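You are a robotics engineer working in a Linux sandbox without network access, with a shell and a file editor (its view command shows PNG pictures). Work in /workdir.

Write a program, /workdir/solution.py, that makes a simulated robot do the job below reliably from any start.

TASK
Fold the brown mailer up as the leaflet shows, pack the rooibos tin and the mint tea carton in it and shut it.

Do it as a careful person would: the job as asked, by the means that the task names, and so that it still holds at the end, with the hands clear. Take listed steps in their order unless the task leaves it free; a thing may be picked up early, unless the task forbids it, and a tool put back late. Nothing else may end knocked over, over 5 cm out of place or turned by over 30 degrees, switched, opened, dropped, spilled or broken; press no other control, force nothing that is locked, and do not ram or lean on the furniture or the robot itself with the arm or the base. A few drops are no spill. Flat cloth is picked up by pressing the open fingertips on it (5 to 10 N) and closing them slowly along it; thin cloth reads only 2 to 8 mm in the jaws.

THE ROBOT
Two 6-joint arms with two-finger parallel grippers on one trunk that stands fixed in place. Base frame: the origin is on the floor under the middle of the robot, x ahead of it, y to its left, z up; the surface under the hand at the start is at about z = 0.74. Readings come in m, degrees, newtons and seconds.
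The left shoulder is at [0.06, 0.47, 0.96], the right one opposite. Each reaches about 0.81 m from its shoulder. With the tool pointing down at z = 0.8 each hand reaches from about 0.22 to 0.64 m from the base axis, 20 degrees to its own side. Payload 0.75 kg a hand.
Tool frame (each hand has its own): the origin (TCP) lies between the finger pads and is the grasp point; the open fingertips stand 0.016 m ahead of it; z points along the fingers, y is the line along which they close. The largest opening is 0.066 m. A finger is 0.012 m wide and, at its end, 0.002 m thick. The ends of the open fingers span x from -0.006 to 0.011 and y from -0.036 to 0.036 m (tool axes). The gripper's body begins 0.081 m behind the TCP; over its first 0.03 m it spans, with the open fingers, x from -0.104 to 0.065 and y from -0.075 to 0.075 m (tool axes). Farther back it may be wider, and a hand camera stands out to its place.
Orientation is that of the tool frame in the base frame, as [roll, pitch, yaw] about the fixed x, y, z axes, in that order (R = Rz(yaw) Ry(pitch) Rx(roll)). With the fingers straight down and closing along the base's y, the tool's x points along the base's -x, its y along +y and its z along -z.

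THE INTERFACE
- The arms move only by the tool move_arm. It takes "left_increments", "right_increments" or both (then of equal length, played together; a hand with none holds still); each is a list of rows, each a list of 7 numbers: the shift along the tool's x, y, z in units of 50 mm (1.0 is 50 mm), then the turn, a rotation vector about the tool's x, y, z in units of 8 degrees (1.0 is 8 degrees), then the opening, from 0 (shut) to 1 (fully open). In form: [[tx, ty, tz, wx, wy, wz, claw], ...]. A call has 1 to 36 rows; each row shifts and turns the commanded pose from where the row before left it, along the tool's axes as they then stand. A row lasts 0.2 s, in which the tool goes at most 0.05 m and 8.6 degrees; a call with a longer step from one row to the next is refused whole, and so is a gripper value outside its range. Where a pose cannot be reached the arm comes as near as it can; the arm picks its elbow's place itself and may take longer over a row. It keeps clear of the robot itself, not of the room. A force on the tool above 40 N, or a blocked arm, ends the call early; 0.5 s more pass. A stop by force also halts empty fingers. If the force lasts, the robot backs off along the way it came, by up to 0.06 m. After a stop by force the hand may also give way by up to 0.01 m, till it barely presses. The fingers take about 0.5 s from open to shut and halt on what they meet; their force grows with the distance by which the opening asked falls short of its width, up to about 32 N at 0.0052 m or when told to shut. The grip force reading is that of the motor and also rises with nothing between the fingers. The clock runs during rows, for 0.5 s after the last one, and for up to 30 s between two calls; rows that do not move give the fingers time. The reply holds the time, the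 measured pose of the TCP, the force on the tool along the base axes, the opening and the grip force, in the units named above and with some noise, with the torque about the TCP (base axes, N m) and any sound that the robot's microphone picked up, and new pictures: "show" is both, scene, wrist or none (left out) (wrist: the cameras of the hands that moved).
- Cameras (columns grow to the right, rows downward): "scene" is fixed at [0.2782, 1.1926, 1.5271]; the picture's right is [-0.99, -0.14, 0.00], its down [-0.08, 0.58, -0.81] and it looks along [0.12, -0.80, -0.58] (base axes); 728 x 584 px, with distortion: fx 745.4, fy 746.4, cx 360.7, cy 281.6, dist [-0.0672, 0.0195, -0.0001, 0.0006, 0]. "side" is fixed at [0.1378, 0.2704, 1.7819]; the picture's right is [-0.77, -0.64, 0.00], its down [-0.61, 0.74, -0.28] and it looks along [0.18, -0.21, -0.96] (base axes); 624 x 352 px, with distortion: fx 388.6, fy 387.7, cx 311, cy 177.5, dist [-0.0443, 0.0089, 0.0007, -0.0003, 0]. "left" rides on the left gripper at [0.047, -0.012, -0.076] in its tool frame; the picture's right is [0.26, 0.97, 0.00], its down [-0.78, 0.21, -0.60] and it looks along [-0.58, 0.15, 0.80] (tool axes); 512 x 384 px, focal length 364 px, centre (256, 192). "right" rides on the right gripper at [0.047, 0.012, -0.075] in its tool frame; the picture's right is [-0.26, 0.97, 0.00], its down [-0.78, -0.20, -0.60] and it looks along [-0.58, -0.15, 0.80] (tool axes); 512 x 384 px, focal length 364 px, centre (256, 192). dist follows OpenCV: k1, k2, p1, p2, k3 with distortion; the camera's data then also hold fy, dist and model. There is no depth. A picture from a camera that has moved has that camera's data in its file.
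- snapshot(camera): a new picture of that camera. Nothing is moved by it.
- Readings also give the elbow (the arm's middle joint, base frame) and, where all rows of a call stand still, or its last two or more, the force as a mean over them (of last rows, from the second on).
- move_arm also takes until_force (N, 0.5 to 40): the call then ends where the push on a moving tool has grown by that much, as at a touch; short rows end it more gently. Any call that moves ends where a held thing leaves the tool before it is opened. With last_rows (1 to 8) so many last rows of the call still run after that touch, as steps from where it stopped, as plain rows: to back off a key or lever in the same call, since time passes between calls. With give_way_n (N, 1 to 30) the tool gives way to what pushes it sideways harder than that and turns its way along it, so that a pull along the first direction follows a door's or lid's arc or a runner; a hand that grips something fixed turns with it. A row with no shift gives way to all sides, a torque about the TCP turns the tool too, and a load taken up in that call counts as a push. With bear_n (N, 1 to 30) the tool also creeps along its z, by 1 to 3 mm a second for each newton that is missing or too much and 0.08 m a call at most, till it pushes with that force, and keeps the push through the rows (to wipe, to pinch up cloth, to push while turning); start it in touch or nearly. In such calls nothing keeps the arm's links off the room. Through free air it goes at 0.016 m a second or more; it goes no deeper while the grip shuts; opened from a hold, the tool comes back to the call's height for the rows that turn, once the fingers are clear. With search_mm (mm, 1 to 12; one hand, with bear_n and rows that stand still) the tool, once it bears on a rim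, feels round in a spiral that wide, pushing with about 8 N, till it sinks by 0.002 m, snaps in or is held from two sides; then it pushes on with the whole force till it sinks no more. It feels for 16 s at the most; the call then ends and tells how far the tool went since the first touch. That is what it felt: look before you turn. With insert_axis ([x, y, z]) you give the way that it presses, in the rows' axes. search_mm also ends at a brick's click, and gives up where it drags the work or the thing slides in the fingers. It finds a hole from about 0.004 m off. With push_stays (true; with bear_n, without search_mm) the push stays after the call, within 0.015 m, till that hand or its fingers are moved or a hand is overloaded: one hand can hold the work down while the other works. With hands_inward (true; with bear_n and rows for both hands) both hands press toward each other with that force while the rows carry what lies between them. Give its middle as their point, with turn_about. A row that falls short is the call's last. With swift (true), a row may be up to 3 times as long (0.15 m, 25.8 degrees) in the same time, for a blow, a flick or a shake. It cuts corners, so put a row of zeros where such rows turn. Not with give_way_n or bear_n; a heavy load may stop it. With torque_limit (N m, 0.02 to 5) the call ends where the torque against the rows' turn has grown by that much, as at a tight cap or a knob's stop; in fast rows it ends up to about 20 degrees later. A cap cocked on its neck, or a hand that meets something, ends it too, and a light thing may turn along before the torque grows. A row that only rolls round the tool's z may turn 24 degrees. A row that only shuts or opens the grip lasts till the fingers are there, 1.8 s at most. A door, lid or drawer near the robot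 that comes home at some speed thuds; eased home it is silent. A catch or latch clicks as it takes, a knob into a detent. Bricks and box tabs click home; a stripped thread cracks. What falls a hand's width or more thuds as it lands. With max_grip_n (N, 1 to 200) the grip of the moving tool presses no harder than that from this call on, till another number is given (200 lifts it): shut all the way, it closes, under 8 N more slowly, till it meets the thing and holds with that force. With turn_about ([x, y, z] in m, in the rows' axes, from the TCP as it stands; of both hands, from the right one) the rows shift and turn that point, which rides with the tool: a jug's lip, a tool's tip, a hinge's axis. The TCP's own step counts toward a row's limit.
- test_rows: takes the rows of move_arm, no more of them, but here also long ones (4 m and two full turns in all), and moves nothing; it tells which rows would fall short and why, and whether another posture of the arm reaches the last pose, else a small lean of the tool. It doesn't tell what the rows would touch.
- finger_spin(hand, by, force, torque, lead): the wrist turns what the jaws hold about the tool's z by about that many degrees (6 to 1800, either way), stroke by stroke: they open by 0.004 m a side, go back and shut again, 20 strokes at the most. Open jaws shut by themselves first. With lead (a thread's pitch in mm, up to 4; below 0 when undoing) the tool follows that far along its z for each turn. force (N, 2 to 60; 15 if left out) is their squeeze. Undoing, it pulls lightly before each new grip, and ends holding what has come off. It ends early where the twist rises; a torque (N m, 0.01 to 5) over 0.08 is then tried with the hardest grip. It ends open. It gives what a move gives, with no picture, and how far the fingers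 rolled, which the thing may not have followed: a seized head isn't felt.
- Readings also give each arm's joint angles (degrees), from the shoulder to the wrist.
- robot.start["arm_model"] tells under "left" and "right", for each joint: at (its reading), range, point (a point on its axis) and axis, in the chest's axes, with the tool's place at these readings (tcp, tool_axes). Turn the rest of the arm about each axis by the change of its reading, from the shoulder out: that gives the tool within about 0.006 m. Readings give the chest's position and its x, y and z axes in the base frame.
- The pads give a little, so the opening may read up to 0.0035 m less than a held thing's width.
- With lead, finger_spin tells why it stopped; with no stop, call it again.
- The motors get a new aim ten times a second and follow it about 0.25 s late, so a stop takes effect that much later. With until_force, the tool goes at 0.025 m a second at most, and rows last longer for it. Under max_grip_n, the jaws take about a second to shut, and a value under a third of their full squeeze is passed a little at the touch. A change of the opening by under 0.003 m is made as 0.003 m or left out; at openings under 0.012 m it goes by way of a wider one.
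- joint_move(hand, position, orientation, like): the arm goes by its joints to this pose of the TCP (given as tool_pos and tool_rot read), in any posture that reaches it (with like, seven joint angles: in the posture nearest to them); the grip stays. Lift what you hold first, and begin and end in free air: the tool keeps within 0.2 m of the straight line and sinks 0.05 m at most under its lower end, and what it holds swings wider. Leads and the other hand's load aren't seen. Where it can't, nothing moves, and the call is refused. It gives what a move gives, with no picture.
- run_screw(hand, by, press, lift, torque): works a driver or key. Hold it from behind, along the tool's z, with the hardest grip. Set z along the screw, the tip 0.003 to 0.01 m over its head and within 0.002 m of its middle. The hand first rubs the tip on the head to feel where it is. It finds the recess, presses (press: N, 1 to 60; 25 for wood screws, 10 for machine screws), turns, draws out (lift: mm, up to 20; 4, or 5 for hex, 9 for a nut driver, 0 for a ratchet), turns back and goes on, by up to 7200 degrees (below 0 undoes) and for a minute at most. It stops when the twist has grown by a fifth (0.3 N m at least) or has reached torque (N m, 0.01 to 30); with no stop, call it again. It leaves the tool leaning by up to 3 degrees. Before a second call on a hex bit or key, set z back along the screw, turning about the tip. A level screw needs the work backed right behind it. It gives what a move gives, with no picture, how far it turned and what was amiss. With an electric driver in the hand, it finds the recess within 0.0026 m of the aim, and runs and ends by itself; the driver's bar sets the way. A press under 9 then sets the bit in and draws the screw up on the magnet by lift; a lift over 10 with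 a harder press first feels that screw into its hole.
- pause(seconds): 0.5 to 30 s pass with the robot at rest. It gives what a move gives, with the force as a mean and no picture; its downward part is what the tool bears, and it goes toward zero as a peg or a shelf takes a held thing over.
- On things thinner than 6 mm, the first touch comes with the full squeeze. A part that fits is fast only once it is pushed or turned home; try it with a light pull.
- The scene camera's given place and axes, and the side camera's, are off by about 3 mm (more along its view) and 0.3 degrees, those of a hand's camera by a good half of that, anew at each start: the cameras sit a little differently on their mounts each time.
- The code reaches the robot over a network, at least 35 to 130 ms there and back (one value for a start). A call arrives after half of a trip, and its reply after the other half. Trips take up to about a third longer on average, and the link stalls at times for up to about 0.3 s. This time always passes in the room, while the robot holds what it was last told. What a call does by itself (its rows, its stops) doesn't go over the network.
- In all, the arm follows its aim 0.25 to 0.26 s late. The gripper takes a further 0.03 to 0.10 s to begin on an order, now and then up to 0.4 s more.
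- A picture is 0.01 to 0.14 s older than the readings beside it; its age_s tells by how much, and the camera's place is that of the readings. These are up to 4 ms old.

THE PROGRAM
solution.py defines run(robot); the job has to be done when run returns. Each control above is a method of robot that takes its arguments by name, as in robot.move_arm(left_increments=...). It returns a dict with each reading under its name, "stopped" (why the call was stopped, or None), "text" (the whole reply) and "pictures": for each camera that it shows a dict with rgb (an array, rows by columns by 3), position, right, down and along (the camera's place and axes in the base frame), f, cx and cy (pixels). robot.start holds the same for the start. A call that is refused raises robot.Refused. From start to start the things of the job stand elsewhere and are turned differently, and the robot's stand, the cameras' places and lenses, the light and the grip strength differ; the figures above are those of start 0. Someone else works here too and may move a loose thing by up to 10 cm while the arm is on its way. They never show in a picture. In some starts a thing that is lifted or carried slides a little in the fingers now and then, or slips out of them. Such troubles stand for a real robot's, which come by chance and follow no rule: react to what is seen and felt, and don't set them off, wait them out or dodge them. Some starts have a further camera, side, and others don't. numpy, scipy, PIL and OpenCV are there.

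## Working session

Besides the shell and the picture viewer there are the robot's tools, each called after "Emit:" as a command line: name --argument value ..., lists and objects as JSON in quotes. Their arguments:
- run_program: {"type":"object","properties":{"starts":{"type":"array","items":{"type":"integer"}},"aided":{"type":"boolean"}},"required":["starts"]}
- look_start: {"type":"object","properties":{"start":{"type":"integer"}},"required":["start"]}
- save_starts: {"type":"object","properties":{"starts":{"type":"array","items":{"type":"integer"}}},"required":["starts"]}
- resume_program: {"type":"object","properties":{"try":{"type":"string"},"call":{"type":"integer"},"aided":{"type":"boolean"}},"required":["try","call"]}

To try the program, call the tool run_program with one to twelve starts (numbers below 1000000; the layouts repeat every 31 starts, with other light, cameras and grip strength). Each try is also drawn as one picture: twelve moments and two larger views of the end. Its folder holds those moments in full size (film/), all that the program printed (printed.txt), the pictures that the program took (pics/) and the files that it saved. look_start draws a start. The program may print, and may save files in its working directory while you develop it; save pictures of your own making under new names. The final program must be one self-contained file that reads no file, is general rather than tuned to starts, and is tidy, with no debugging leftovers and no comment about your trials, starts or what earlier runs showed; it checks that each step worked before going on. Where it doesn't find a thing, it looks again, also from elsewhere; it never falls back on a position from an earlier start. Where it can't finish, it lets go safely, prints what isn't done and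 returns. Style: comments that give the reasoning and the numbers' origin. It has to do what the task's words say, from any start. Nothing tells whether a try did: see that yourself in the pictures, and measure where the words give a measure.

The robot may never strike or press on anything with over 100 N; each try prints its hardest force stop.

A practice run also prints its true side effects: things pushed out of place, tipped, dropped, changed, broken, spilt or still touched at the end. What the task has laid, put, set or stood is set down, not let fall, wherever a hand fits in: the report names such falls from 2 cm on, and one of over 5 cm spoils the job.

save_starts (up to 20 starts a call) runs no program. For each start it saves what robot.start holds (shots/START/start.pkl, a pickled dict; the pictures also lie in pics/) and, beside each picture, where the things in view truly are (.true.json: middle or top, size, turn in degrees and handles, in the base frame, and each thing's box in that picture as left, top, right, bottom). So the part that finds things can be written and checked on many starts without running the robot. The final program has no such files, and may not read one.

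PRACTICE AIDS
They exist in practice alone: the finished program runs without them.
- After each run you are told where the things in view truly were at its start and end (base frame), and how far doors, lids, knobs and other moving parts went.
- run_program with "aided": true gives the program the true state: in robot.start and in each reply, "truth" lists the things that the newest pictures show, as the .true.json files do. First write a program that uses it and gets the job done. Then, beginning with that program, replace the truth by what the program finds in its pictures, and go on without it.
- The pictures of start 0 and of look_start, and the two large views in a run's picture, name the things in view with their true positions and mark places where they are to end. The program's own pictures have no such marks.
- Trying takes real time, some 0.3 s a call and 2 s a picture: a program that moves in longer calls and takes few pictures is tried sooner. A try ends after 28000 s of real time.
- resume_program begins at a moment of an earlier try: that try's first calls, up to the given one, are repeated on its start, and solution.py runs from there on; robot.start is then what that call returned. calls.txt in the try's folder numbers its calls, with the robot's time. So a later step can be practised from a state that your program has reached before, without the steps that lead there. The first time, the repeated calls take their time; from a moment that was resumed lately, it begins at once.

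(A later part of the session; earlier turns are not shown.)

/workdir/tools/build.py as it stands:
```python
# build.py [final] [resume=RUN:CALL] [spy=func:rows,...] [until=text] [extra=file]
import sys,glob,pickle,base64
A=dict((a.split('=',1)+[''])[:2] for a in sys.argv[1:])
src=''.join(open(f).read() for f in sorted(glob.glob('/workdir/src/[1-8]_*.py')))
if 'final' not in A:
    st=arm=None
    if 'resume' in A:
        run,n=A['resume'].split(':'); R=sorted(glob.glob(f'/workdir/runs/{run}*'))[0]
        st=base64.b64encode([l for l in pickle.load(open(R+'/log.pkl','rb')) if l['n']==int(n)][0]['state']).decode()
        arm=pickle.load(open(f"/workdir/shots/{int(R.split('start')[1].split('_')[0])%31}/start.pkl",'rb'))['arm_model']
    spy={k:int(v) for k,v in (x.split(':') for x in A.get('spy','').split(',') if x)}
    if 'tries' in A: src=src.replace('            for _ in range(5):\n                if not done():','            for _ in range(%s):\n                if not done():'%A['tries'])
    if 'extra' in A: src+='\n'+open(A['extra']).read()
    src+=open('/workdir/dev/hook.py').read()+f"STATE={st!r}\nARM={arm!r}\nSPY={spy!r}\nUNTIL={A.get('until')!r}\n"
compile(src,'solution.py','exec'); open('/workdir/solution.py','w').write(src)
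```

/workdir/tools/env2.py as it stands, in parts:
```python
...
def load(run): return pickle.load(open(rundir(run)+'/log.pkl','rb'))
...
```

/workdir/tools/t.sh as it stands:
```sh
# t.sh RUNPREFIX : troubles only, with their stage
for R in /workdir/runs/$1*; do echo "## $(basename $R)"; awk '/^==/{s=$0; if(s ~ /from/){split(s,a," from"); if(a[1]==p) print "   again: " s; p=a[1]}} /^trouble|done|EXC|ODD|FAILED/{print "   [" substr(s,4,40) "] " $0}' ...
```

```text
truly, at the start (base frame, m): brown mailer middle [0.299, -0.002, 0.741], turned -82.0 degrees; rooibos tin middle [0.412, 0.345, 0.749], turned 14.0 degrees; brown mailer inside top [0.303, -0.001, 0.743], turned -82.0 degrees; mint tea carton middle [0.445, -0.3, 0.749], turned 177.0 degrees; brown mailer right outer wall middle [0.316, -0.13, 0.741], turned to -0.0 degrees (shut 90.0, open 0.0); brown mailer right wall top middle [0.321, -0.165, 0.741], turned to 0.0 degrees (shut 90.0, open 0.0); brown mailer right back ear middle [0.401, -0.109, 0.741], turned to 0.0 degrees (shut 90.0, open 0.0); brown mailer right inner wall middle [0.326, -0.199, 0.741], turned to 0.0 degrees (shut 90.0, open 0.0); brown mailer left outer wall middle [0.282, 0.127, 0.741], turned to -0.0 degrees (shut 90.0, open 0.0); brown mailer left back ear middle [0.369, 0.129, 0.741], turned to 0.0 degrees (shut 90.0, open 0.0); brown mailer left wall top middle [0.277, 0.162, 0.741], turned to 0.0 degrees (shut 90.0, open 0.0); brown mailer right front ear middle [0.229, -0.132, 0.741], turned to -0.0 degrees (shut 90.0, open 0.0); brown mailer left inner wall middle [0.272, 0.196, 0.741], turned to 0.0 degrees (shut 90.0, open 0.0); brown mailer back wall middle [0.386, 0.01, 0.741], turned to -0.0 degrees (shut 90.0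, open 0.0); brown mailer left front ear middle [0.197, 0.106, 0.741], turned to -0.0 degrees (shut 90.0, open 0.0); brown mailer right lid wing middle [0.487, -0.088, 0.741], turned to 0.0 degrees (shut 90.0, open 0.0)
truly, at the end (base frame, m): brown mailer middle [0.375, 0.002, 0.741], turned -91.0 degrees; rooibos tin middle [0.377, 0.04, 0.752], turned -1.0 degrees; brown mailer inside top [0.379, 0.002, 0.743], turned -91.0 degrees; mint tea carton middle [0.376, -0.033, 0.752], turned 0.0 degrees; brown mailer left wall top middle [0.376, 0.097, 0.805], turned to 81.3 degrees (shut 90.0, open 0.0); brown mailer right wall top middle [0.373, -0.093, 0.805], turned to 81.3 degrees (shut 90.0, open 0.0); brown mailer left outer wall middle [0.376, 0.101, 0.773], turned to 89.6 degrees (shut 90.0, open 0.0); brown mailer right outer wall middle [0.373, -0.096, 0.773], turned to 89.6 degrees (shut 90.0, open 0.0); brown mailer left inner wall middle [0.376, 0.094, 0.775], turned to 97.9 degrees (shut 90.0, open 0.0); brown mailer left front ear middle [0.344, 0.098, 0.772], turned to 89.5 degrees (shut 90.0, open 0.0); brown mailer left back ear middle [0.407, 0.097, 0.771], turned to 89.5 degrees (shut 90.0, open 0.0); brown mailer right back ear middle [0.404, -0.093, 0.771], turned to 89.5 degrees (shut 90.0, open 0.0); brown mailer right inner wall middle [0.373, -0.089, 0.775], turned to 98.0 degrees (shut 90.0, open 0.0); brown mailer left lid wing middle [0.377, 0.087, 0.779], turned to 94.9 degrees (shut 90.0, open 0.0); brown mailer right front ear middle [0.341, -0.092, 0.772], turned to 89.5 degrees (shut 90.0, open 0.0); brown mailer right lid wing middle [0.374, -0.081, 0.779], turned to 98.1 degrees (shut 90.0, open 0.0)
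truly, parts that move: brown mailer right outer wall turns from 90 (shut) to 0 (open) degrees: -0 at the start, -0 to 90.7 on the way, 89.6 at the end; brown mailer right wall top turns from 90 (shut) to 0 (open) degrees: 0 at the start, -1.6 to 98.4 on the way, 81.3 at the end; brown mailer right back ear turns from 90 (shut) to 0 (open) degrees: 0 at the start, -13.8 to 172 on the way, 89.5 at the end; brown mailer right inner wall turns from 90 (shut) to 0 (open) degrees: 0 at the start, -0.1 to 107.7 on the way, 98 at the end; brown mailer left outer wall turns from 90 (shut) to 0 (open) degrees: -0 at the start, -0 to 90.7 on the way, 89.6 at the end; brown mailer left back ear turns from 90 (shut) to 0 (open) degrees: 0 at the start, -27.8 to 172 on the way, 89.5 at the end; brown mailer left wall top turns from 90 (shut) to 0 (open) degrees: 0 at the start, -0.2 to 93.2 on the way, 81.3 at the end; brown mailer right front ear turns from 90 (shut) to 0 (open) degrees: -0 at the start, -41.3 to 172 on the way, 89.5 at the end

start 120: the program ran to its end; ended at 885 s after 342 calls; force stops 0; side effects: none; picture: runs/101_start120/film.png
truly, at the start (base frame, m): brown mailer middle [0.271, 0.002, 0.741], turned -65.0 degrees; rooibos tin middle [0.294, 0.313, 0.749], turned 172.0 degrees; brown mailer inside top [0.275, 0.004, 0.743], turned -65.0 degrees; mint tea carton middle [0.477, -0.262, 0.749], turned -79.0 degrees; brown mailer left lid wing middle [0.382, 0.176, 0.741], turned to 0.0 degrees (shut 90.0, open 0.0); brown mailer left back ear middle [0.298, 0.147, 0.741], turned to 0.0 degrees (shut 90.0, open 0.0); brown mailer lid middle [0.429, 0.077, 0.741], turned to -0.0 degrees (shut 90.0, open 0.0); brown mailer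 right outer wall middle [0.327, -0.116, 0.741], turned to -0.0 degrees (shut 90.0, open 0.0); brown mailer right wall top middle [0.342, -0.147, 0.741], turned to 0.0 degrees (shut 90.0, open 0.0); brown mailer tuck flap middle [0.504, 0.112, 0.741], turned to -0.0 degrees (shut 90.0, open 0.0); brown mailer back wall middle [0.351, 0.04, 0.741], turned to -0.0 degrees (shut 90.0, open 0.0); brown mailer right inner wall middle [0.357, -0.178, 0.741], turned to 0.0 degrees (shut 90.0, open 0.0); brown mailer right front ear middle [0.244, -0.144, 0.741], turned to -0.0 degrees (shut 90.0, open 0.0); brown mailer left outer wall middle [0.215, 0.119, 0.741], turned to -0.0 degrees (shut 90.0, open 0.0); brown mailer right back ear middle [0.401, -0.069, 0.741], turned to 0.0 degrees (shut 90.0, open 0.0); brown mailer left wall top middle [0.201, 0.151, 0.741], turned to 0.0 degrees (shut 90.0, open 0.0)
truly, at the end (base frame, m): brown mailer middle [0.376, -0.01, 0.741], turned -93.0 degrees; rooibos tin middle [0.381, 0.029, 0.752], turned -4.0 degrees; brown mailer inside top [0.38, -0.01, 0.743], turned -93.0 degrees; mint tea carton middle [0.378, -0.048, 0.752], turned 177.0 degrees; brown mailer right wall top middle [0.37, -0.105, 0.805], turned to 89.3 degrees (shut 90.0, open 0.0); brown mailer left wall top middle [0.382, 0.086, 0.804], turned to 91.5 degrees (shut 90.0, open 0.0); brown mailer right outer wall middle [0.37, -0.108, 0.773], turned to 89.6 degrees (shut 90.0, open 0.0); brown mailer right back ear middle [0.401, -0.106, 0.771], turned to 89.5 degrees (shut 90.0, open 0.0); brown mailer left outer wall middle [0.382, 0.089, 0.773], turned to 89.6 degrees (shut 90.0, open 0.0); brown mailer right inner wall middle [0.371, -0.101, 0.774],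 turned to 90.1 degrees (shut 90.0, open 0.0); brown mailer right front ear middle [0.339, -0.103, 0.772], turned to 89.5 degrees (shut 90.0, open 0.0); brown mailer right lid wing middle [0.372, -0.093, 0.779], turned to 98.1 degrees (shut 90.0, open 0.0); brown mailer left inner wall middle [0.381, 0.082, 0.773], turned to 87.9 degrees (shut 90.0, open 0.0); brown mailer left back ear middle [0.413, 0.084, 0.771], turned to 89.5 degrees (shut 90.0, open 0.0); brown mailer left lid wing middle [0.382, 0.074, 0.779], turned to 98.1 degrees (shut 90.0, open 0.0); brown mailer lid middle [0.377, -0.01, 0.802], turned to 91.5 degrees (shut 90.0, open 0.0)
truly, parts that move: brown mailer left lid wing turns from 90 (shut) to 0 (open) degrees: 0 at the start, -17.7 to 172 on the way, 98.1 at the end; brown mailer left back ear turns from 90 (shut) to 0 (open) degrees: 0 at the start, -26 to 172 on the way, 89.5 at the end; brown mailer lid turns from 90 (shut) to 0 (open) degrees: -0 at the start, -5.6 to 91.5 on the way, 91.5 at the end; brown mailer right outer wall turns from 90 (shut) to 0 (open) degrees: -0 at the start, -0.1 to 90.9 on the way, 89.6 at the end; brown mailer right wall top turns from 90 (shut) to 0 (open) degrees: 0 at the start, -1.4 to 97.5 on the way, 89.3 at the end; brown mailer tuck flap turns from 90 (shut) to 0 (open) degrees: -0 at the start, -0 to 113.2 on the way, 88.1 at the end; brown mailer back wall turns from 90 (shut) to 0 (open) degrees: -0 at the start, -0.1 to 147.1 on the way, 90.9 at the end; brown mailer right inner wall turns from 90 (shut) to 0 (open) degrees: 0 at the start, 0 to 105.6 on the way, 90.1 at the end
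```

```bash
cd /workdir; cp -r src keep/src_101; cp keep/final_097.py solution.py; sh tools/t.sh 101 150 | grep -v "click\|the held\|done: the"; for s in 620008 620012 620015 620019; do cat runs/099_start$s/printed.txt; done; cat runs/097_start158/printed.txt; head -c 600 runs/099_start620008/calls.txt; cat > tmp/al.py <<'E'
import sys,re,pickle,difflib,numpy as np
def calls(R):
    r=[l.split() for l in open(R+'/calls.txt') if l[0].isdigit()]
    t=[float(x[1]) for x in r]; return [(x[3],b-a,int(x[0])) for x,a,b in zip(r,[0]+t,t)]
a,b=calls(sys.argv[1]),calls(sys.argv[2]); L=pickle.load(open(sys.argv[2]+'/log.pkl','rb'))
n,m=len(a),len(b); D=np.zeros((n+1,m+1)); D[:,0]=np.arange(n+1); D[0]=np.arange(m+1)
c=lambda p,q: 3 if p[0]!=q[0] else min(abs(p[1]-q[1])/1.2,1.9)
for i in range(n):
    for j in range(m): D[i+1,j+1]=min(D[i,j]+c(a[i],b[j]),D[i,j+1]+1,D[i+1,j]+1)
i,j=n,m; out=[]
while i and j:
    if abs(D[i,j]-D[i-1,j-1]-c(a[i-1],b[j-1]))<1e-9:
        if c(a[i-1],b[j-1])>.9 and a[i-1][0]=='move_arm': out.append(f'~{a[i-1][2]} {a[i-1][1]:.1f}/{b[j-1][1]:.1f} {L[j-1]["tag"]}')
        i-=1;j-=1
    elif abs(D[i,j]-D[i-1,j]-1)<1e-9:
        if a[i-1][0]=='move_arm': out.append(f'+{a[i-1][2]} {a[i-1][1]:.1f} after {L[j-1]["tag"]}')
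        i-=1
    else: j-=1
print('; '.join(out[::-1]))
E
for s in 620008 620012 620015 620019; do echo "## $s"; python3 tmp/al.py runs/099_start$s runs/101_start$s; done;  echo "## 158"; python3 tmp/al.py runs/097_start158 runs/101_start158
```

```text
## 101_start102
## 101_start120
## 101_start127
   [roll the right wall in from #172 t=436] #196 roll_side<side_wall r 20 87 48 e 2 -5 2 w32.0 | Rbear=89 Rinner=59 Rtop=85 Router=88 Rfear=90 back=86
## 101_start158
   [raise the back wall from #26 t=31] trouble: the rooibos tin is no longer under the hand
   again: == raise the back wall from #39 t=50
   [roll the right wall in from #195 t=474] #219 roll_side<side_wall r 18 85 48 e 1 -7 3 w35.4 | Rbear=90 Rinner=49 Rtop=89 Router=88 Rfear=91 ODD {'s
## 101_start31010
## 101_start620008
   [roll the right wall in from #182 t=452] #206 roll_side<side_wall r 21 85 48 e 3 -6 2 w34.6 | Rbear=90 Rinner=56 Router=88 Rtop=86 Rfear=90 ODD {'s
## 101_start620012
   [roll the right wall in from #173 t=445] #197 roll_side<side_wall r 21 84 50 e 3 -7 4 w35.9 | Rbear=90 Rinner=43 Rtop=93 Router=88 Rfear=91 ODD {'s
## 101_start620014
## 101_start620015
## 101_start620019
done: the mailer is folded, packed and shut
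done: the mailer is folded, packed and shut
done: the mailer is folded, packed and shut
done: the mailer is folded, packed and shut
done: the mailer is folded, packed and shut
1 4.1 s move_arm
2 4.2 s snapshot
3 4.3 s snapshot
4 6.1 s snapshot
5 6.2 s snapshot
6 9.7 s move_arm
7 9.8 s snapshot
8 9.9 s snapshot
9 13.6 s move_arm
10 13.7 s snapshot
11 13.8 s snapshot
12 17.6 s move_arm
13 17.7 s snapshot
14 17.9 s snapshot
15 22.2 s move_arm
16 22.3 s snapshot
17 22.4 s snapshot
18 26.7 s move_arm
19 26.8 s snapshot
20 26.9 s snapshot
21 28.6 s snapshot
22 28.8 s snapshot
23 33.1 s move_arm
24 33.2 s snapshot
25 33.3 s snapshot
26 33.4 s snapshot
27 38.7 s move_arm
28 38.8 s snapshot
29 40.7 s move_arm
30 40.8 s snapshot
31 42.6 s move_arm
32 42.7 s snapshot
33 44.4 s## 620008
+111 3.8 after watch; +115 3.9 after watch; +116 1.8 after watch; +117 2.1 after watch; +158 3.8 after watch; ~162 3.9/7.2 ears; +168 6.7 after hold<ears; ~169 2.4/1.0 hold<ears; ~204 4.2/3.0 roll_side<side_wall; +206 1.7 after roll_side<side_wall; +209 1.4 after roll_side<side_wall; +233 0.9 after roll_side<side_wall; ~253 2.0/3.4 take<move
## 620012
+177 1.3 after pry<stand_side; ~219 2.9/1.2 roll_side<side_wall; +267 1.0 after hold<hold_tray
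## 620015
+135 1.0 after hold<ears; +136 1.1 after hold<ears; +175 1.4 after pry<stand_side
## 620019
+92 1.2 after slide<lift_front; +166 1.0 after hold<ears; +167 1.1 after hold<ears; +222 1.2 after roll_side<side_wall; +293 1.0 after hold<hold_tray; +316 1.2 after hold<hold_tray
## 158
~35 5.8/7.1 locate<park; +177 2.0 after drag<slide; +181 3.3 after drag<slide; +185 3.9 after drag<slide; +186 1.7 after drag<slide; ~204 4.6/3.2 roll_side<side_wall; +205 1.2 after roll_side<side_wall; +211 1.1 after roll_side<side_wall
```

```bash
cd /workdir && cat > tmp/fr.py <<'E'
import pickle,glob,numpy as np,collections
G=collections.defaultdict(list)
for R in glob.glob('/workdir/runs/09[68]*')+glob.glob('/workdir/runs/10[01]*'):
    M=collections.defaultdict(float)
    for l in pickle.load(open(R+'/log.pkl','rb')):
        if l['control']=='move_arm': M[l['tag']]=max(M[l['tag']],*(np.linalg.norm(l['r'][s+'_contact_force']) for s in ('left','right')))
    for k,v in M.items(): G[k].append(v)
for k,v in sorted(G.items(),key=lambda kv:-np.percentile(kv[1],90))[:12]: print(k,len(v),np.percentile(v,[10,50,90,100]).round())
E
python3 tmp/fr.py
```

```text
hold<ears 37 [30. 32. 35. 37.]
lift_wing<back_wall 37 [22. 27. 32. 34.]
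pry<lift_wing 37 [26. 29. 32. 33.]
front_wall 37 [23. 27. 32. 35.]
pinch<fold_ear 37 [26. 29. 31. 32.]
lift_front 37 [22. 25. 30. 33.]
side_wall 37 [23. 26. 29. 30.]
pry<stand_side 37 [25. 26. 29. 30.]
fold_ear<ears 37 [25. 28. 29. 31.]
stand_side<side_wall 37 [24. 26. 28. 28.]
hold<hold_tray 37 [22. 25. 27. 29.]
push_front<lift_front 37 [21. 24. 27. 29.]
```

```bash
cd /workdir && for R in runs/101*; do awk '/^== fold the left ears/{print p; f=1;next} /^== roll/{f=0} /look ok/{match($0,/box\([^)]*\)/); p=substr($0,RSTART,RLENGTH); if(f) print p} f&&/ ears r| ears l/{print "H"}' $R/out.txt | tr '\n' ' '; echo; done
```

```text
box(457 1 -3) box(458 0 -3) box(410 1 -1) H H box(410 1 -1) H H box(410 2 -1) 
box(456 -2 -3) box(456 -1 -3) box(409 -0 -1) H H box(410 -0 -1) H H box(409 1 -1) 
box(450 2 -2) box(450 2 -2) box(411 2 -1) box(412 2 -0) box(405 -0 -0) H H box(406 1 -0) H H box(405 5 -0) 
box(458 -1 -4) box(458 -1 -4) box(412 0 -1) box(412 0 -1) box(405 -0 -0) H H box(405 -3 -1) H H box(405 -3 -1) 
box(450 -1 -4) box(451 -1 -4) box(409 2 -1) H H box(409 2 -1) H H box(409 2 -1) 
box(454 -1 -4) box(454 -1 -4) box(412 1 -1) box(413 1 -1) box(404 -0 -0) H H box(405 0 -0) H H box(405 3 1) 
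box(450 -2 -3) box(450 -1 -3) box(410 -1 -1) H H box(410 0 -1) H H box(411 1 -0) 
box(454 -1 -3) box(454 -1 -3) box(410 2 -1) H H box(409 -0 -1) H H box(409 -0 -1) 
box(456 0 -3) box(457 0 -3) box(409 -1 -1) H H box(409 -1 -1) H H box(409 -0 -1) 
box(451 -2 -3) box(451 -1 -3) box(411 -0 -1) box(411 -0 -1) box(405 0 -0) H H box(404 -0 -0) H H box(405 -1 0) 
```

```bash
cd /workdir && python3 tools/build.py final && cp solution.py keep/final_102.py && md5sum solution.py && diff keep/final_097.py solution.py; python3 -m pyflakes solution.py 2>&1 | head; grep -nE "open\(|pickle|truth|DEV" solution.py | head
```

```text
8cd330b7944a6411949575716525e835  solution.py
996c996,997
<         self.tints, self.locked = {}, set()
---
>         self.tints = {}      # the table's colour in each camera
>         self.known = set()   # the hinges whose angles need not be searched for
1087c1088,1089
<         free, before = [hinge for hinge in HINGES if hinge not in self.locked], world.mailer()
---
>         free, before = [hinge for hinge in HINGES if hinge not in self.known], world.mailer()
>         outcomes = [{hinge: angle for hinge, angle in angles.items() if hinge in free} for angles in outcomes]
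1611c1613
<         if hand.other.hinge('outer') in hand.bot.locked:
---
>         if hand.other.hinge('outer') in hand.bot.known:
1614c1616
<         hand.bot.locked.update(rigid)
---
>         hand.bot.known.update(rigid)
1712c1714
<             if self.in_tray or (self.pose is None and bot.locked):
---
>             if self.in_tray or (self.pose is None and {'left outer', 'right outer'} <= bot.known):
1884c1886,1890
<     """Take the tuck flap by its faces, from the side, and turn it over to 110 degrees."""
---
>     """Take the tuck flap by its faces, from the side, and turn it over to 110 degrees.
> 
>     Up there only the fixed camera has it in view, maybe edge on and before the leaflet's brown drawings.
>     So it is the grip that tells whether the flap has come along; only after a slip is it searched for.
>     """
1893,1894c1899,1903
<     plan = hand.plan().line(*map(grip, np.linspace(first, 110, 15)[1:])).stay(12)
<     plan.line(*map(grip, (100, 90, 80, 70, 62))).stay(3, 0.03).back(0.125).run()
---
>     hand.plan().line(*map(grip, np.linspace(first, 110, 15)[1:])).stay(10).run()
>     check_grip(hand, 0.0008, 0.006, 'the tuck flap')
>     hand.world.expect({'tuck': 61})
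>     hand.bot.known.add('tuck')
>     hand.plan().line(*map(grip, (100, 90, 80, 70, 62))).stay(3, 0.03).back(0.125).run()
1922a1932
>     hand.bot.known.discard('tuck')  # it comes down into the view of the hands' cameras
python3.13: No module named pyflakes
```

Emit:
run_program --starts '[160,161,162,163,164,165,166,167,168,169,170,171]'

```text
start 160: the program ran to its end; ended at 901 s after 357 calls; force stops 0; side effects: none; picture: runs/102_start160/film.png
truly, at the start (base frame, m): brown mailer middle [0.319, -0.059, 0.741], turned -86.0 degrees; rooibos tin middle [0.387, 0.291, 0.749], turned 49.0 degrees; brown mailer inside top [0.323, -0.059, 0.743], turned -86.0 degrees; mint tea carton middle [0.462, -0.34, 0.749], turned 59.0 degrees; brown mailer left outer wall middle [0.31, 0.07, 0.741], turned to -0.0 degrees (shut 90.0, open 0.0); brown mailer left back ear middle [0.397, 0.066, 0.741], turned to 0.0 degrees (shut 90.0, open 0.0); brown mailer left wall top middle [0.307, 0.105, 0.741], turned to 0.0 degrees (shut 90.0, open 0.0); brown mailer left inner wall middle [0.305, 0.139, 0.741], turned to 0.0 degrees (shut 90.0, open 0.0); brown mailer left front ear middle [0.224, 0.054, 0.741], turned to -0.0 degrees (shut 90.0, open 0.0); brown mailer left lid wing middle [0.485, 0.063, 0.741], turned to 0.0 degrees (shut 90.0, open 0.0); brown mailer back wall middle [0.407, -0.053, 0.741], turned to -0.0 degrees (shut 90.0, open 0.0); brown mailer front wall middle [0.231, -0.065, 0.741], turned to 0.0 degrees (shut 90.0, open 0.0); brown mailer lid middle [0.493, -0.047, 0.741], turned to -0.0 degrees (shut 90.0, open 0.0); brown mailer right wall top middle [0.33, -0.224, 0.741], turned to 0.0 degrees (shut 90.0,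 open 0.0); brown mailer right outer wall middle [0.327, -0.189, 0.741], turned to -0.0 degrees (shut 90.0, open 0.0); brown mailer right inner wall middle [0.332, -0.258, 0.741], turned to 0.0 degrees (shut 90.0, open 0.0)
truly, at the end (base frame, m): brown mailer middle [0.371, 0.003, 0.741], turned -92.0 degrees; mint tea carton middle [0.375, -0.033, 0.752], turned -1.0 degrees; brown mailer left wall top middle [0.374, 0.098, 0.805], turned to 90.2 degrees (shut 90.0, open 0.0); brown mailer right wall top middle [0.369, -0.092, 0.805], turned to 90.4 degrees (shut 90.0, open 0.0); brown mailer left outer wall middle [0.374, 0.101, 0.773], turned to 89.6 degrees (shut 90.0, open 0.0); brown mailer left inner wall middle [0.374, 0.094, 0.774], turned to 89.2 degrees (shut 90.0, open 0.0); brown mailer left front ear middle [0.342, 0.099, 0.772], turned to 89.6 degrees (shut 90.0, open 0.0); brown mailer right outer wall middle [0.369, -0.096, 0.773], turned to 89.6 degrees (shut 90.0, open 0.0); brown mailer left lid wing middle [0.375, 0.087, 0.779], turned to 98.2 degrees (shut 90.0, open 0.0); brown mailer right back ear middle [0.4, -0.093, 0.771], turned to 89.5 degrees (shut 90.0, open 0.0); brown mailer right inner wall middle [0.369, -0.088, 0.773], turned to 89.0 degrees (shut 90.0, open 0.0); brown mailer right front ear middle [0.337, -0.091, 0.772], turned to 89.5 degrees (shut 90.0, open 0.0); brown mailer right lid wing middle [0.37, -0.081, 0.779], turned to 98.4 degrees (shut 90.0, open 0.0); brown mailer lid middle [0.372, 0.003, 0.802], turned to 91.5 degrees (shut 90.0, open 0.0); brown mailer tuck flap middle [0.318, 0.004, 0.772], turned to 88.1 degrees (shut 90.0, open 0.0); brown mailer front wall middle [0.314, 0.005, 0.773], turned to 89.3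 degrees (shut 90.0, open 0.0)
truly, parts that move: brown mailer left outer wall turns from 90 (shut) to 0 (open) degrees: -0 at the start, -0 to 90.6 on the way, 89.6 at the end; brown mailer left back ear turns from 90 (shut) to 0 (open) degrees: 0 at the start, -26.9 to 172 on the way, 89.5 at the end; brown mailer left wall top turns from 90 (shut) to 0 (open) degrees: 0 at the start, -0.2 to 98.5 on the way, 90.2 at the end; brown mailer left inner wall turns from 90 (shut) to 0 (open) degrees: 0 at the start, -0.1 to 108.3 on the way, 89.2 at the end; brown mailer left front ear turns from 90 (shut) to 0 (open) degrees: -0 at the start, -35.5 to 172 on the way, 89.6 at the end; brown mailer left lid wing turns from 90 (shut) to 0 (open) degrees: 0 at the start, -17.8 to 172 on the way, 98.2 at the end; brown mailer back wall turns from 90 (shut) to 0 (open) degrees: -0 at the start, -0.1 to 147.4 on the way, 90.9 at the end; brown mailer front wall turns from 90 (shut) to 0 (open) degrees: 0 at the start, 0 to 148.7 on the way, 89.3 at the end
trouble: stopped in row 6 (left hand): the held thing left the tool; the commanded pose is now the measured one
done: the mailer is folded, packed and shut

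start 161: the program ran to its end; ended at 921 s after 358 calls; force stops 0; side effects: none; picture: runs/102_start161/film.png
truly, at the start (base frame, m): brown mailer middle [0.307, -0.007, 0.741], turned -73.0 degrees; rooibos tin middle [0.368, 0.352, 0.749], turned 49.0 degrees; brown mailer inside top [0.31, -0.006, 0.743], turned -73.0 degrees; mint tea carton middle [0.287, -0.315, 0.749], turned 172.0 degrees; brown mailer right outer wall middle [0.345, -0.131, 0.741], turned to -0.0 degrees (shut 90.0, open 0.0); brown mailer right wall top middle [0.355, -0.165, 0.741], turned to 0.0 degrees (shut 90.0, open 0.0); brown mailer right back ear middle [0.425, -0.096, 0.741], turned to 0.0 degrees (shut 90.0, open 0.0); brown mailer right inner wall middle [0.365, -0.197, 0.741], turned to 0.0 degrees (shut 90.0, open 0.0); brown mailer right front ear middle [0.259, -0.147, 0.741], turned to -0.0 degrees (shut 90.0, open 0.0); brown mailer left back ear middle [0.354, 0.133, 0.741], turned to 0.0 degrees (shut 90.0, open 0.0); brown mailer back wall middle [0.391, 0.019, 0.741], turned to -0.0 degrees (shut 90.0, open 0.0); brown mailer front wall middle [0.223, -0.033, 0.741], turned to 0.0 degrees (shut 90.0, open 0.0); brown mailer left outer wall middle [0.268, 0.117, 0.741], turned to -0.0 degrees (shut 90.0, open 0.0); brown mailer left wall top middle [0.258, 0.15, 0.741], turned to 0.0 degrees (shut 90.0, open 0.0); brown mailer left inner wall middle [0.248, 0.183, 0.741], turned to 0.0 degrees (shut 90.0, open 0.0); brown mailer left lid wing middle [0.441, 0.15, 0.741], turned to 0.0 degrees (shut 90.0, open 0.0)
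truly, at the end (base frame, m): brown mailer middle [0.379, -0.007, 0.741], turned -94.0 degrees; rooibos tin middle [0.386, 0.026, 0.752], turned -3.0 degrees; brown mailer inside top [0.383, -0.007, 0.743], turned -94.0 degrees; mint tea carton middle [0.384, -0.044, 0.752], turned -2.0 degrees; brown mailer right wall top middle [0.373, -0.102, 0.805], turned to 82.2 degrees (shut 90.0, open 0.0); brown mailer left wall top middle [0.386, 0.088, 0.805], turned to 82.4 degrees (shut 90.0, open 0.0); brown mailer right outer wall middle [0.373, -0.105, 0.773], turned to 89.6 degrees (shut 90.0, open 0.0); brown mailer right back ear middle [0.404, -0.104, 0.771], turned to 89.5 degrees (shut 90.0, open 0.0); brown mailer right inner wall middle [0.374, -0.098, 0.774], turned to 97.0 degrees (shut 90.0, open 0.0); brown mailer left outer wall middle [0.386, 0.091, 0.773], turned to 89.6 degrees (shut 90.0, open 0.0); brown mailer right front ear middle [0.342, -0.1, 0.772], turned to 89.5 degrees (shut 90.0, open 0.0); brown mailer right lid wing middle [0.375, -0.091, 0.779], turned to 98.5 degrees (shut 90.0, open 0.0); brown mailer left front ear middle [0.354, 0.09, 0.772], turned to 89.5 degrees (shut 90.0, open 0.0); brown mailer left inner wall middle [0.385, 0.084, 0.774], turned to 96.9 degrees (shut 90.0, open 0.0); brown mailer left back ear middle [0.416, 0.086, 0.771], turned to 89.5 degrees (shut 90.0, open 0.0); brown mailer left lid wing middle [0.386, 0.076, 0.779], turned to 98.2 degrees (shut 90.0, open 0.0)
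truly, parts that move: brown mailer right outer wall turns from 90 (shut) to 0 (open) degrees: -0 at the start, -0.1 to 90.9 on the way, 89.6 at the end; brown mailer right wall top turns from 90 (shut) to 0 (open) degrees: 0 at the start, -1.6 to 98.3 on the way, 82.2 at the end; brown mailer right back ear turns from 90 (shut) to 0 (open) degrees: 0 at the start, -12.9 to 172 on the way, 89.5 at the end; brown mailer right inner wall turns from 90 (shut) to 0 (open) degrees: 0 at the start, -0.1 to 108.7 on the way, 97 at the end; brown mailer right front ear turns from 90 (shut) to 0 (open) degrees: -0 at the start, -39.1 to 172 on the way, 89.5 at the end; brown mailer left back ear turns from 90 (shut) to 0 (open) degrees: 0 at the start, -25.3 to 172 on the way, 89.5 at the end; brown mailer back wall turns from 90 (shut) to 0 (open) degrees: -0 at the start, -0.1 to 146.9 on the way, 90.9 at the end; brown mailer front wall turns from 90 (shut) to 0 (open) degrees: 0 at the start, 0 to 149.6 on the way, 89.4 at the end
trouble: the rooibos tin is no longer under the hand
done: the mailer is folded, packed and shut

start 162: the program ran to its end; ended at 917 s after 359 calls; force stops 1, the hardest at 40 N; side effects: none; picture: runs/102_start162/film.png
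truly, at the start (base frame, m): brown mailer middle [0.33, 0.035, 0.741], turned -118.0 degrees; rooibos tin middle [0.23, 0.249, 0.749], turned 11.0 degrees; brown mailer inside top [0.333, 0.033, 0.743], turned -118.0 degrees; mint tea carton middle [0.245, -0.286, 0.749], turned 89.0 degrees; brown mailer right back ear middle [0.349, -0.112, 0.741], turned to 0.0 degrees (shut 90.0, open 0.0); brown mailer left front ear middle [0.31, 0.181, 0.741], turned to -0.0 degrees (shut 90.0, open 0.0); brown mailer right wall top middle [0.252, -0.111, 0.741], turned to 0.0 degrees (shut 90.0, open 0.0); brown mailer right inner wall middle [0.236, -0.141, 0.741], turned to 0.0 degrees (shut 90.0, open 0.0); brown mailer right outer wall middle [0.268, -0.08, 0.741], turned to -0.0 degrees (shut 90.0, open 0.0); brown mailer left outer wall middle [0.391, 0.149, 0.741], turned to -0.0 degrees (shut 90.0, open 0.0); brown mailer right lid wing middle [0.432, -0.145, 0.741], turned to 0.0 degrees (shut 90.0, open 0.0); brown mailer left wall top middle [0.407, 0.18, 0.741], turned to 0.0 degrees (shut 90.0, open 0.0); brown mailer front wall middle [0.252, 0.076, 0.741], turned to 0.0 degrees (shut 90.0, open 0.0); brown mailer left inner wall middle [0.424, 0.21, 0.741], turned to 0.0 degrees (shut 90.0, open 0.0); brown mailer left back ear middle [0.463, 0.1, 0.741], turned to 0.0 degrees (shut 90.0, open 0.0); brown mailer back wall middle [0.407, -0.007, 0.741], turned to -0.0 degrees (shut 90.0, open 0.0)
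truly, at the end (base frame, m): brown mailer middle [0.373, -0.003, 0.741], turned -91.0 degrees; rooibos tin middle [0.381, 0.034, 0.752], turned 179.0 degrees; brown mailer inside top [0.377, -0.003, 0.743], turned -91.0 degrees; mint tea carton middle [0.376, -0.042, 0.752], turned 180.0 degrees; brown mailer right wall top middle [0.372, -0.098, 0.805], turned to 80.4 degrees (shut 90.0, open 0.0); brown mailer left wall top middle [0.375, 0.092, 0.805], turned to 81.1 degrees (shut 90.0, open 0.0); brown mailer right outer wall middle [0.372, -0.102, 0.773], turned to 89.6 degrees (shut 90.0, open 0.0); brown mailer left outer wall middle [0.375, 0.095, 0.773], turned to 89.6 degrees (shut 90.0, open 0.0); brown mailer right back ear middle [0.403, -0.099, 0.771], turned to 89.5 degrees (shut 90.0, open 0.0); brown mailer right inner wall middle [0.372, -0.095, 0.775], turned to 98.9 degrees (shut 90.0, open 0.0); brown mailer right front ear middle [0.34, -0.098, 0.772], turned to 89.5 degrees (shut 90.0, open 0.0); brown mailer left inner wall middle [0.374, 0.088, 0.775], turned to 98.1 degrees (shut 90.0, open 0.0); brown mailer left front ear middle [0.343, 0.092, 0.772], turned to 89.5 degrees (shut 90.0, open 0.0); brown mailer right lid wing middle [0.373, -0.087, 0.779], turned to 97.7 degrees (shut 90.0, open 0.0); brown mailer left back ear middle [0.405, 0.092, 0.771], turned to 89.5 degrees (shut 90.0, open 0.0); brown mailer left lid wing middle [0.376, 0.082, 0.779], turned to 93.9 degrees (shut 90.0, open 0.0)
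truly, parts that move: brown mailer right back ear turns from 90 (shut) to 0 (open) degrees: 0 at the start, -13.6 to 172 on the way, 89.5 at the end; brown mailer left front ear turns from 90 (shut) to 0 (open) degrees: -0 at the start, -30.2 to 172 on the way, 89.5 at the end; brown mailer right wall top turns from 90 (shut) to 0 (open) degrees: 0 at the start, -0.1 to 88 on the way, 80.4 at the end; brown mailer right inner wall turns from 90 (shut) to 0 (open) degrees: 0 at the start, -0.1 to 109.8 on the way, 98.9 at the end; brown mailer right outer wall turns from 90 (shut) to 0 (open) degrees: -0 at the start, -0.2 to 91 on the way, 89.6 at the end; brown mailer left outer wall turns from 90 (shut) to 0 (open) degrees: -0 at the start, -0.1 to 90.6 on the way, 89.6 at the end; brown mailer right lid wing turns from 90 (shut) to 0 (open) degrees: 0 at the start, 0 to 172 on the way, 97.7 at the end; brown mailer left wall top turns from 90 (shut) to 0 (open) degrees: 0 at the start, -0.2 to 98.6 on the way, 81.1 at the end
trouble: the rooibos tin is no longer under the hand
done: the mailer is folded, packed and shut

start 163: the program ran to its end; ended at 902 s after 336 calls; force stops 0; side effects: none; picture: runs/102_start163/film.png
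truly, at the start (base frame, m): brown mailer middle [0.336, -0.042, 0.741], turned -116.0 degrees; rooibos tin middle [0.239, 0.307, 0.749], turned 78.0 degrees; brown mailer inside top [0.339, -0.044, 0.743], turned -116.0 degrees; mint tea carton middle [0.342, -0.293, 0.749], turned 42.0 degrees; brown mailer right back ear middle [0.36, -0.188, 0.741], turned to 0.0 degrees (shut 90.0, open 0.0); brown mailer right lid wing middle [0.444, -0.218, 0.741], turned to 0.0 degrees (shut 90.0, open 0.0); brown mailer right outer wall middle [0.278, -0.159, 0.741], turned to -0.0 degrees (shut 90.0, open 0.0); brown mailer right wall top middle [0.263, -0.19, 0.741], turned to 0.0 degrees (shut 90.0, open 0.0); brown mailer back wall middle [0.415, -0.081, 0.741], turned to -0.0 degrees (shut 90.0, open 0.0); brown mailer right inner wall middle [0.248, -0.221, 0.741], turned to 0.0 degrees (shut 90.0, open 0.0); brown mailer lid middle [0.492, -0.119, 0.741], turned to -0.0 degrees (shut 90.0, open 0.0); brown mailer left front ear middle [0.311, 0.104, 0.741], turned to -0.0 degrees (shut 90.0, open 0.0); brown mailer left wall top middle [0.409, 0.106, 0.741], turned to 0.0 degrees (shut 90.0, open 0.0); brown mailer left outer wall middle [0.393, 0.074, 0.741], turned to -0.0 degrees (shut 90.0, open 0.0); brown mailer right front ear middle [0.205, -0.111, 0.741], turned to -0.0 degrees (shut 90.0, open 0.0); brown mailer left inner wall middle [0.424, 0.136, 0.741], turned to 0.0 degrees (shut 90.0, open 0.0)
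truly, at the end (base frame, m): brown mailer middle [0.363, 0.005, 0.741], turned -89.0 degrees; rooibos tin middle [0.368, 0.041, 0.752], turned -180.0 degrees; brown mailer inside top [0.367, 0.005, 0.743], turned -89.0 degrees; mint tea carton middle [0.368, -0.034, 0.752], turned -179.0 degrees; brown mailer left wall top middle [0.362, 0.1, 0.805], turned to 80.7 degrees (shut 90.0, open 0.0); brown mailer right wall top middle [0.364, -0.091, 0.805], turned to 81.0 degrees (shut 90.0, open 0.0); brown mailer left outer wall middle [0.362, 0.103, 0.773], turned to 89.6 degrees (shut 90.0, open 0.0); brown mailer right outer wall middle [0.364, -0.094, 0.773], turned to 89.6 degrees (shut 90.0, open 0.0); brown mailer left inner wall middle [0.362, 0.096, 0.775], turned to 98.6 degrees (shut 90.0, open 0.0); brown mailer left back ear middle [0.393, 0.1, 0.771], turned to 89.5 degrees (shut 90.0, open 0.0); brown mailer left front ear middle [0.33, 0.099, 0.772], turned to 89.5 degrees (shut 90.0, open 0.0); brown mailer left lid wing middle [0.363, 0.089, 0.779], turned to 96.9 degrees (shut 90.0, open 0.0); brown mailer right inner wall middle [0.364, -0.087, 0.775], turned to 98.3 degrees (shut 90.0, open 0.0); brown mailer right front ear middle [0.332, -0.091, 0.772], turned to 89.5 degrees (shut 90.0, open 0.0); brown mailer right back ear middle [0.395, -0.09, 0.771], turned to 89.5 degrees (shut 90.0, open 0.0); brown mailer right lid wing middle [0.365, -0.079, 0.779], turned to 98.0 degrees (shut 90.0, open 0.0)
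truly, parts that move: brown mailer right back ear turns from 90 (shut) to 0 (open) degrees: 0 at the start, -13.4 to 172 on the way, 89.5 at the end; brown mailer right lid wing turns from 90 (shut) to 0 (open) degrees: 0 at the start, -0.1 to 172 on the way, 98 at the end; brown mailer right outer wall turns from 90 (shut) to 0 (open) degrees: -0 at the start, -0.1 to 90.9 on the way, 89.6 at the end; brown mailer right wall top turns from 90 (shut) to 0 (open) degrees: 0 at the start, -1.4 to 97.5 on the way, 81 at the end; brown mailer back wall turns from 90 (shut) to 0 (open) degrees: -0 at the start, -0.1 to 147.4 on the way, 90.9 at the end; brown mailer right inner wall turns from 90 (shut) to 0 (open) degrees: 0 at the start, -0.1 to 106 on the way, 98.3 at the end; brown mailer lid turns from 90 (shut) to 0 (open) degrees: -0 at the start, -5.9 to 91.5 on the way, 91.5 at the end; brown mailer left front ear turns from 90 (shut) to 0 (open) degrees: -0 at the start, -35.8 to 172 on the way, 89.5 at the end
done: the mailer is folded, packed and shut

start 164: the program ran to its end; ended at 883 s after 336 calls; force stops 0; side effects: none; picture: runs/102_start164/film.png
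truly, at the start (base frame, m): brown mailer middle [0.299, -0.002, 0.741], turned -82.0 degrees; rooibos tin middle [0.412, 0.345, 0.749], turned 14.0 degrees; brown mailer inside top [0.303, -0.001, 0.743], turned -82.0 degrees; mint tea carton middle [0.445, -0.3, 0.749], turned 177.0 degrees; brown mailer right outer wall middle [0.316, -0.13, 0.741], turned to -0.0 degrees (shut 90.0, open 0.0); brown mailer right wall top middle [0.321, -0.165, 0.741], turned to 0.0 degrees (shut 90.0, open 0.0); brown mailer right back ear middle [0.401, -0.109, 0.741], turned to 0.0 degrees (shut 90.0, open 0.0); brown mailer right inner wall middle [0.326, -0.199, 0.741], turned to 0.0 degrees (shut 90.0, open 0.0); brown mailer right front ear middle [0.229, -0.132, 0.741], turned to -0.0 degrees (shut 90.0, open 0.0); brown mailer back wall middle [0.386, 0.01, 0.741], turned to -0.0 degrees (shut 90.0, open 0.0); brown mailer right lid wing middle [0.487, -0.088, 0.741], turned to 0.0 degrees (shut 90.0, open 0.0); brown mailer front wall middle [0.212, -0.013, 0.741], turned to 0.0 degrees (shut 90.0, open 0.0); brown mailer left outer wall middle [0.282, 0.127, 0.741], turned to -0.0 degrees (shut 90.0, open 0.0); brown mailer left wall top middle [0.277, 0.162, 0.741], turned to 0.0 degrees (shut 90.0, open 0.0); brown mailer left back ear middle [0.369, 0.129, 0.741], turned to 0.0 degrees (shut 90.0, open 0.0); brown mailer left inner wall middle [0.272, 0.196, 0.741], turned to 0.0 degrees (shut 90.0, open 0.0)
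truly, at the end (base frame, m): brown mailer middle [0.376, 0.005, 0.741], turned -89.0 degrees; rooibos tin middle [0.379, 0.041, 0.752], turned 1.0 degrees; brown mailer inside top [0.38, 0.005, 0.743], turned -89.0 degrees; mint tea carton middle [0.378, -0.032, 0.752], turned -177.0 degrees; brown mailer left wall top middle [0.374, 0.1, 0.805], turned to 81.7 degrees (shut 90.0, open 0.0); brown mailer right wall top middle [0.377, -0.09, 0.805], turned to 81.6 degrees (shut 90.0, open 0.0); brown mailer left outer wall middle [0.374, 0.103, 0.773], turned to 89.6 degrees (shut 90.0, open 0.0); brown mailer right outer wall middle [0.377, -0.094, 0.773], turned to 89.6 degrees (shut 90.0, open 0.0); brown mailer left back ear middle [0.405, 0.1, 0.771], turned to 89.5 degrees (shut 90.0, open 0.0); brown mailer left inner wall middle [0.374, 0.096, 0.774], turned to 97.6 degrees (shut 90.0, open 0.0); brown mailer left front ear middle [0.342, 0.099, 0.772], turned to 89.5 degrees (shut 90.0, open 0.0); brown mailer left lid wing middle [0.375, 0.09, 0.779], turned to 95.1 degrees (shut 90.0, open 0.0); brown mailer right inner wall middle [0.377, -0.087, 0.775], turned to 97.7 degrees (shut 90.0, open 0.0); brown mailer right front ear middle [0.346, -0.091, 0.772], turned to 89.5 degrees (shut 90.0, open 0.0); brown mailer right back ear middle [0.408, -0.09, 0.771], turned to 89.5 degrees (shut 90.0, open 0.0); brown mailer right lid wing middle [0.378, -0.079, 0.779], turned to 98.1 degrees (shut 90.0, open 0.0)
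truly, parts that move: brown mailer right outer wall turns from 90 (shut) to 0 (open) degrees: -0 at the start, -0 to 90.7 on the way, 89.6 at the end; brown mailer right wall top turns from 90 (shut) to 0 (open) degrees: 0 at the start, -1.7 to 98 on the way, 81.6 at the end; brown mailer right back ear turns from 90 (shut) to 0 (open) degrees: 0 at the start, -14.5 to 172 on the way, 89.5 at the end; brown mailer right inner wall turns from 90 (shut) to 0 (open) degrees: 0 at the start, 0 to 108.2 on the way, 97.7 at the end; brown mailer right front ear turns from 90 (shut) to 0 (open) degrees: -0 at the start, -41.6 to 172 on the way, 89.5 at the end; brown mailer back wall turns from 90 (shut) to 0 (open) degrees: -0 at the start, -0.1 to 148.3 on the way, 90.9 at the end; brown mailer right lid wing turns from 90 (shut) to 0 (open) degrees: 0 at the start, 0 to 172 on the way, 98.1 at the end; brown mailer front wall turns from 90 (shut) to 0 (open) degrees: 0 at the start, 0 to 150.2 on the way, 89.4 at the end
done: the mailer is folded, packed and shut

start 165: the program ran to its end; ended at 914 s after 336 calls; force stops 0; side effects: none; picture: runs/102_start165/film.png
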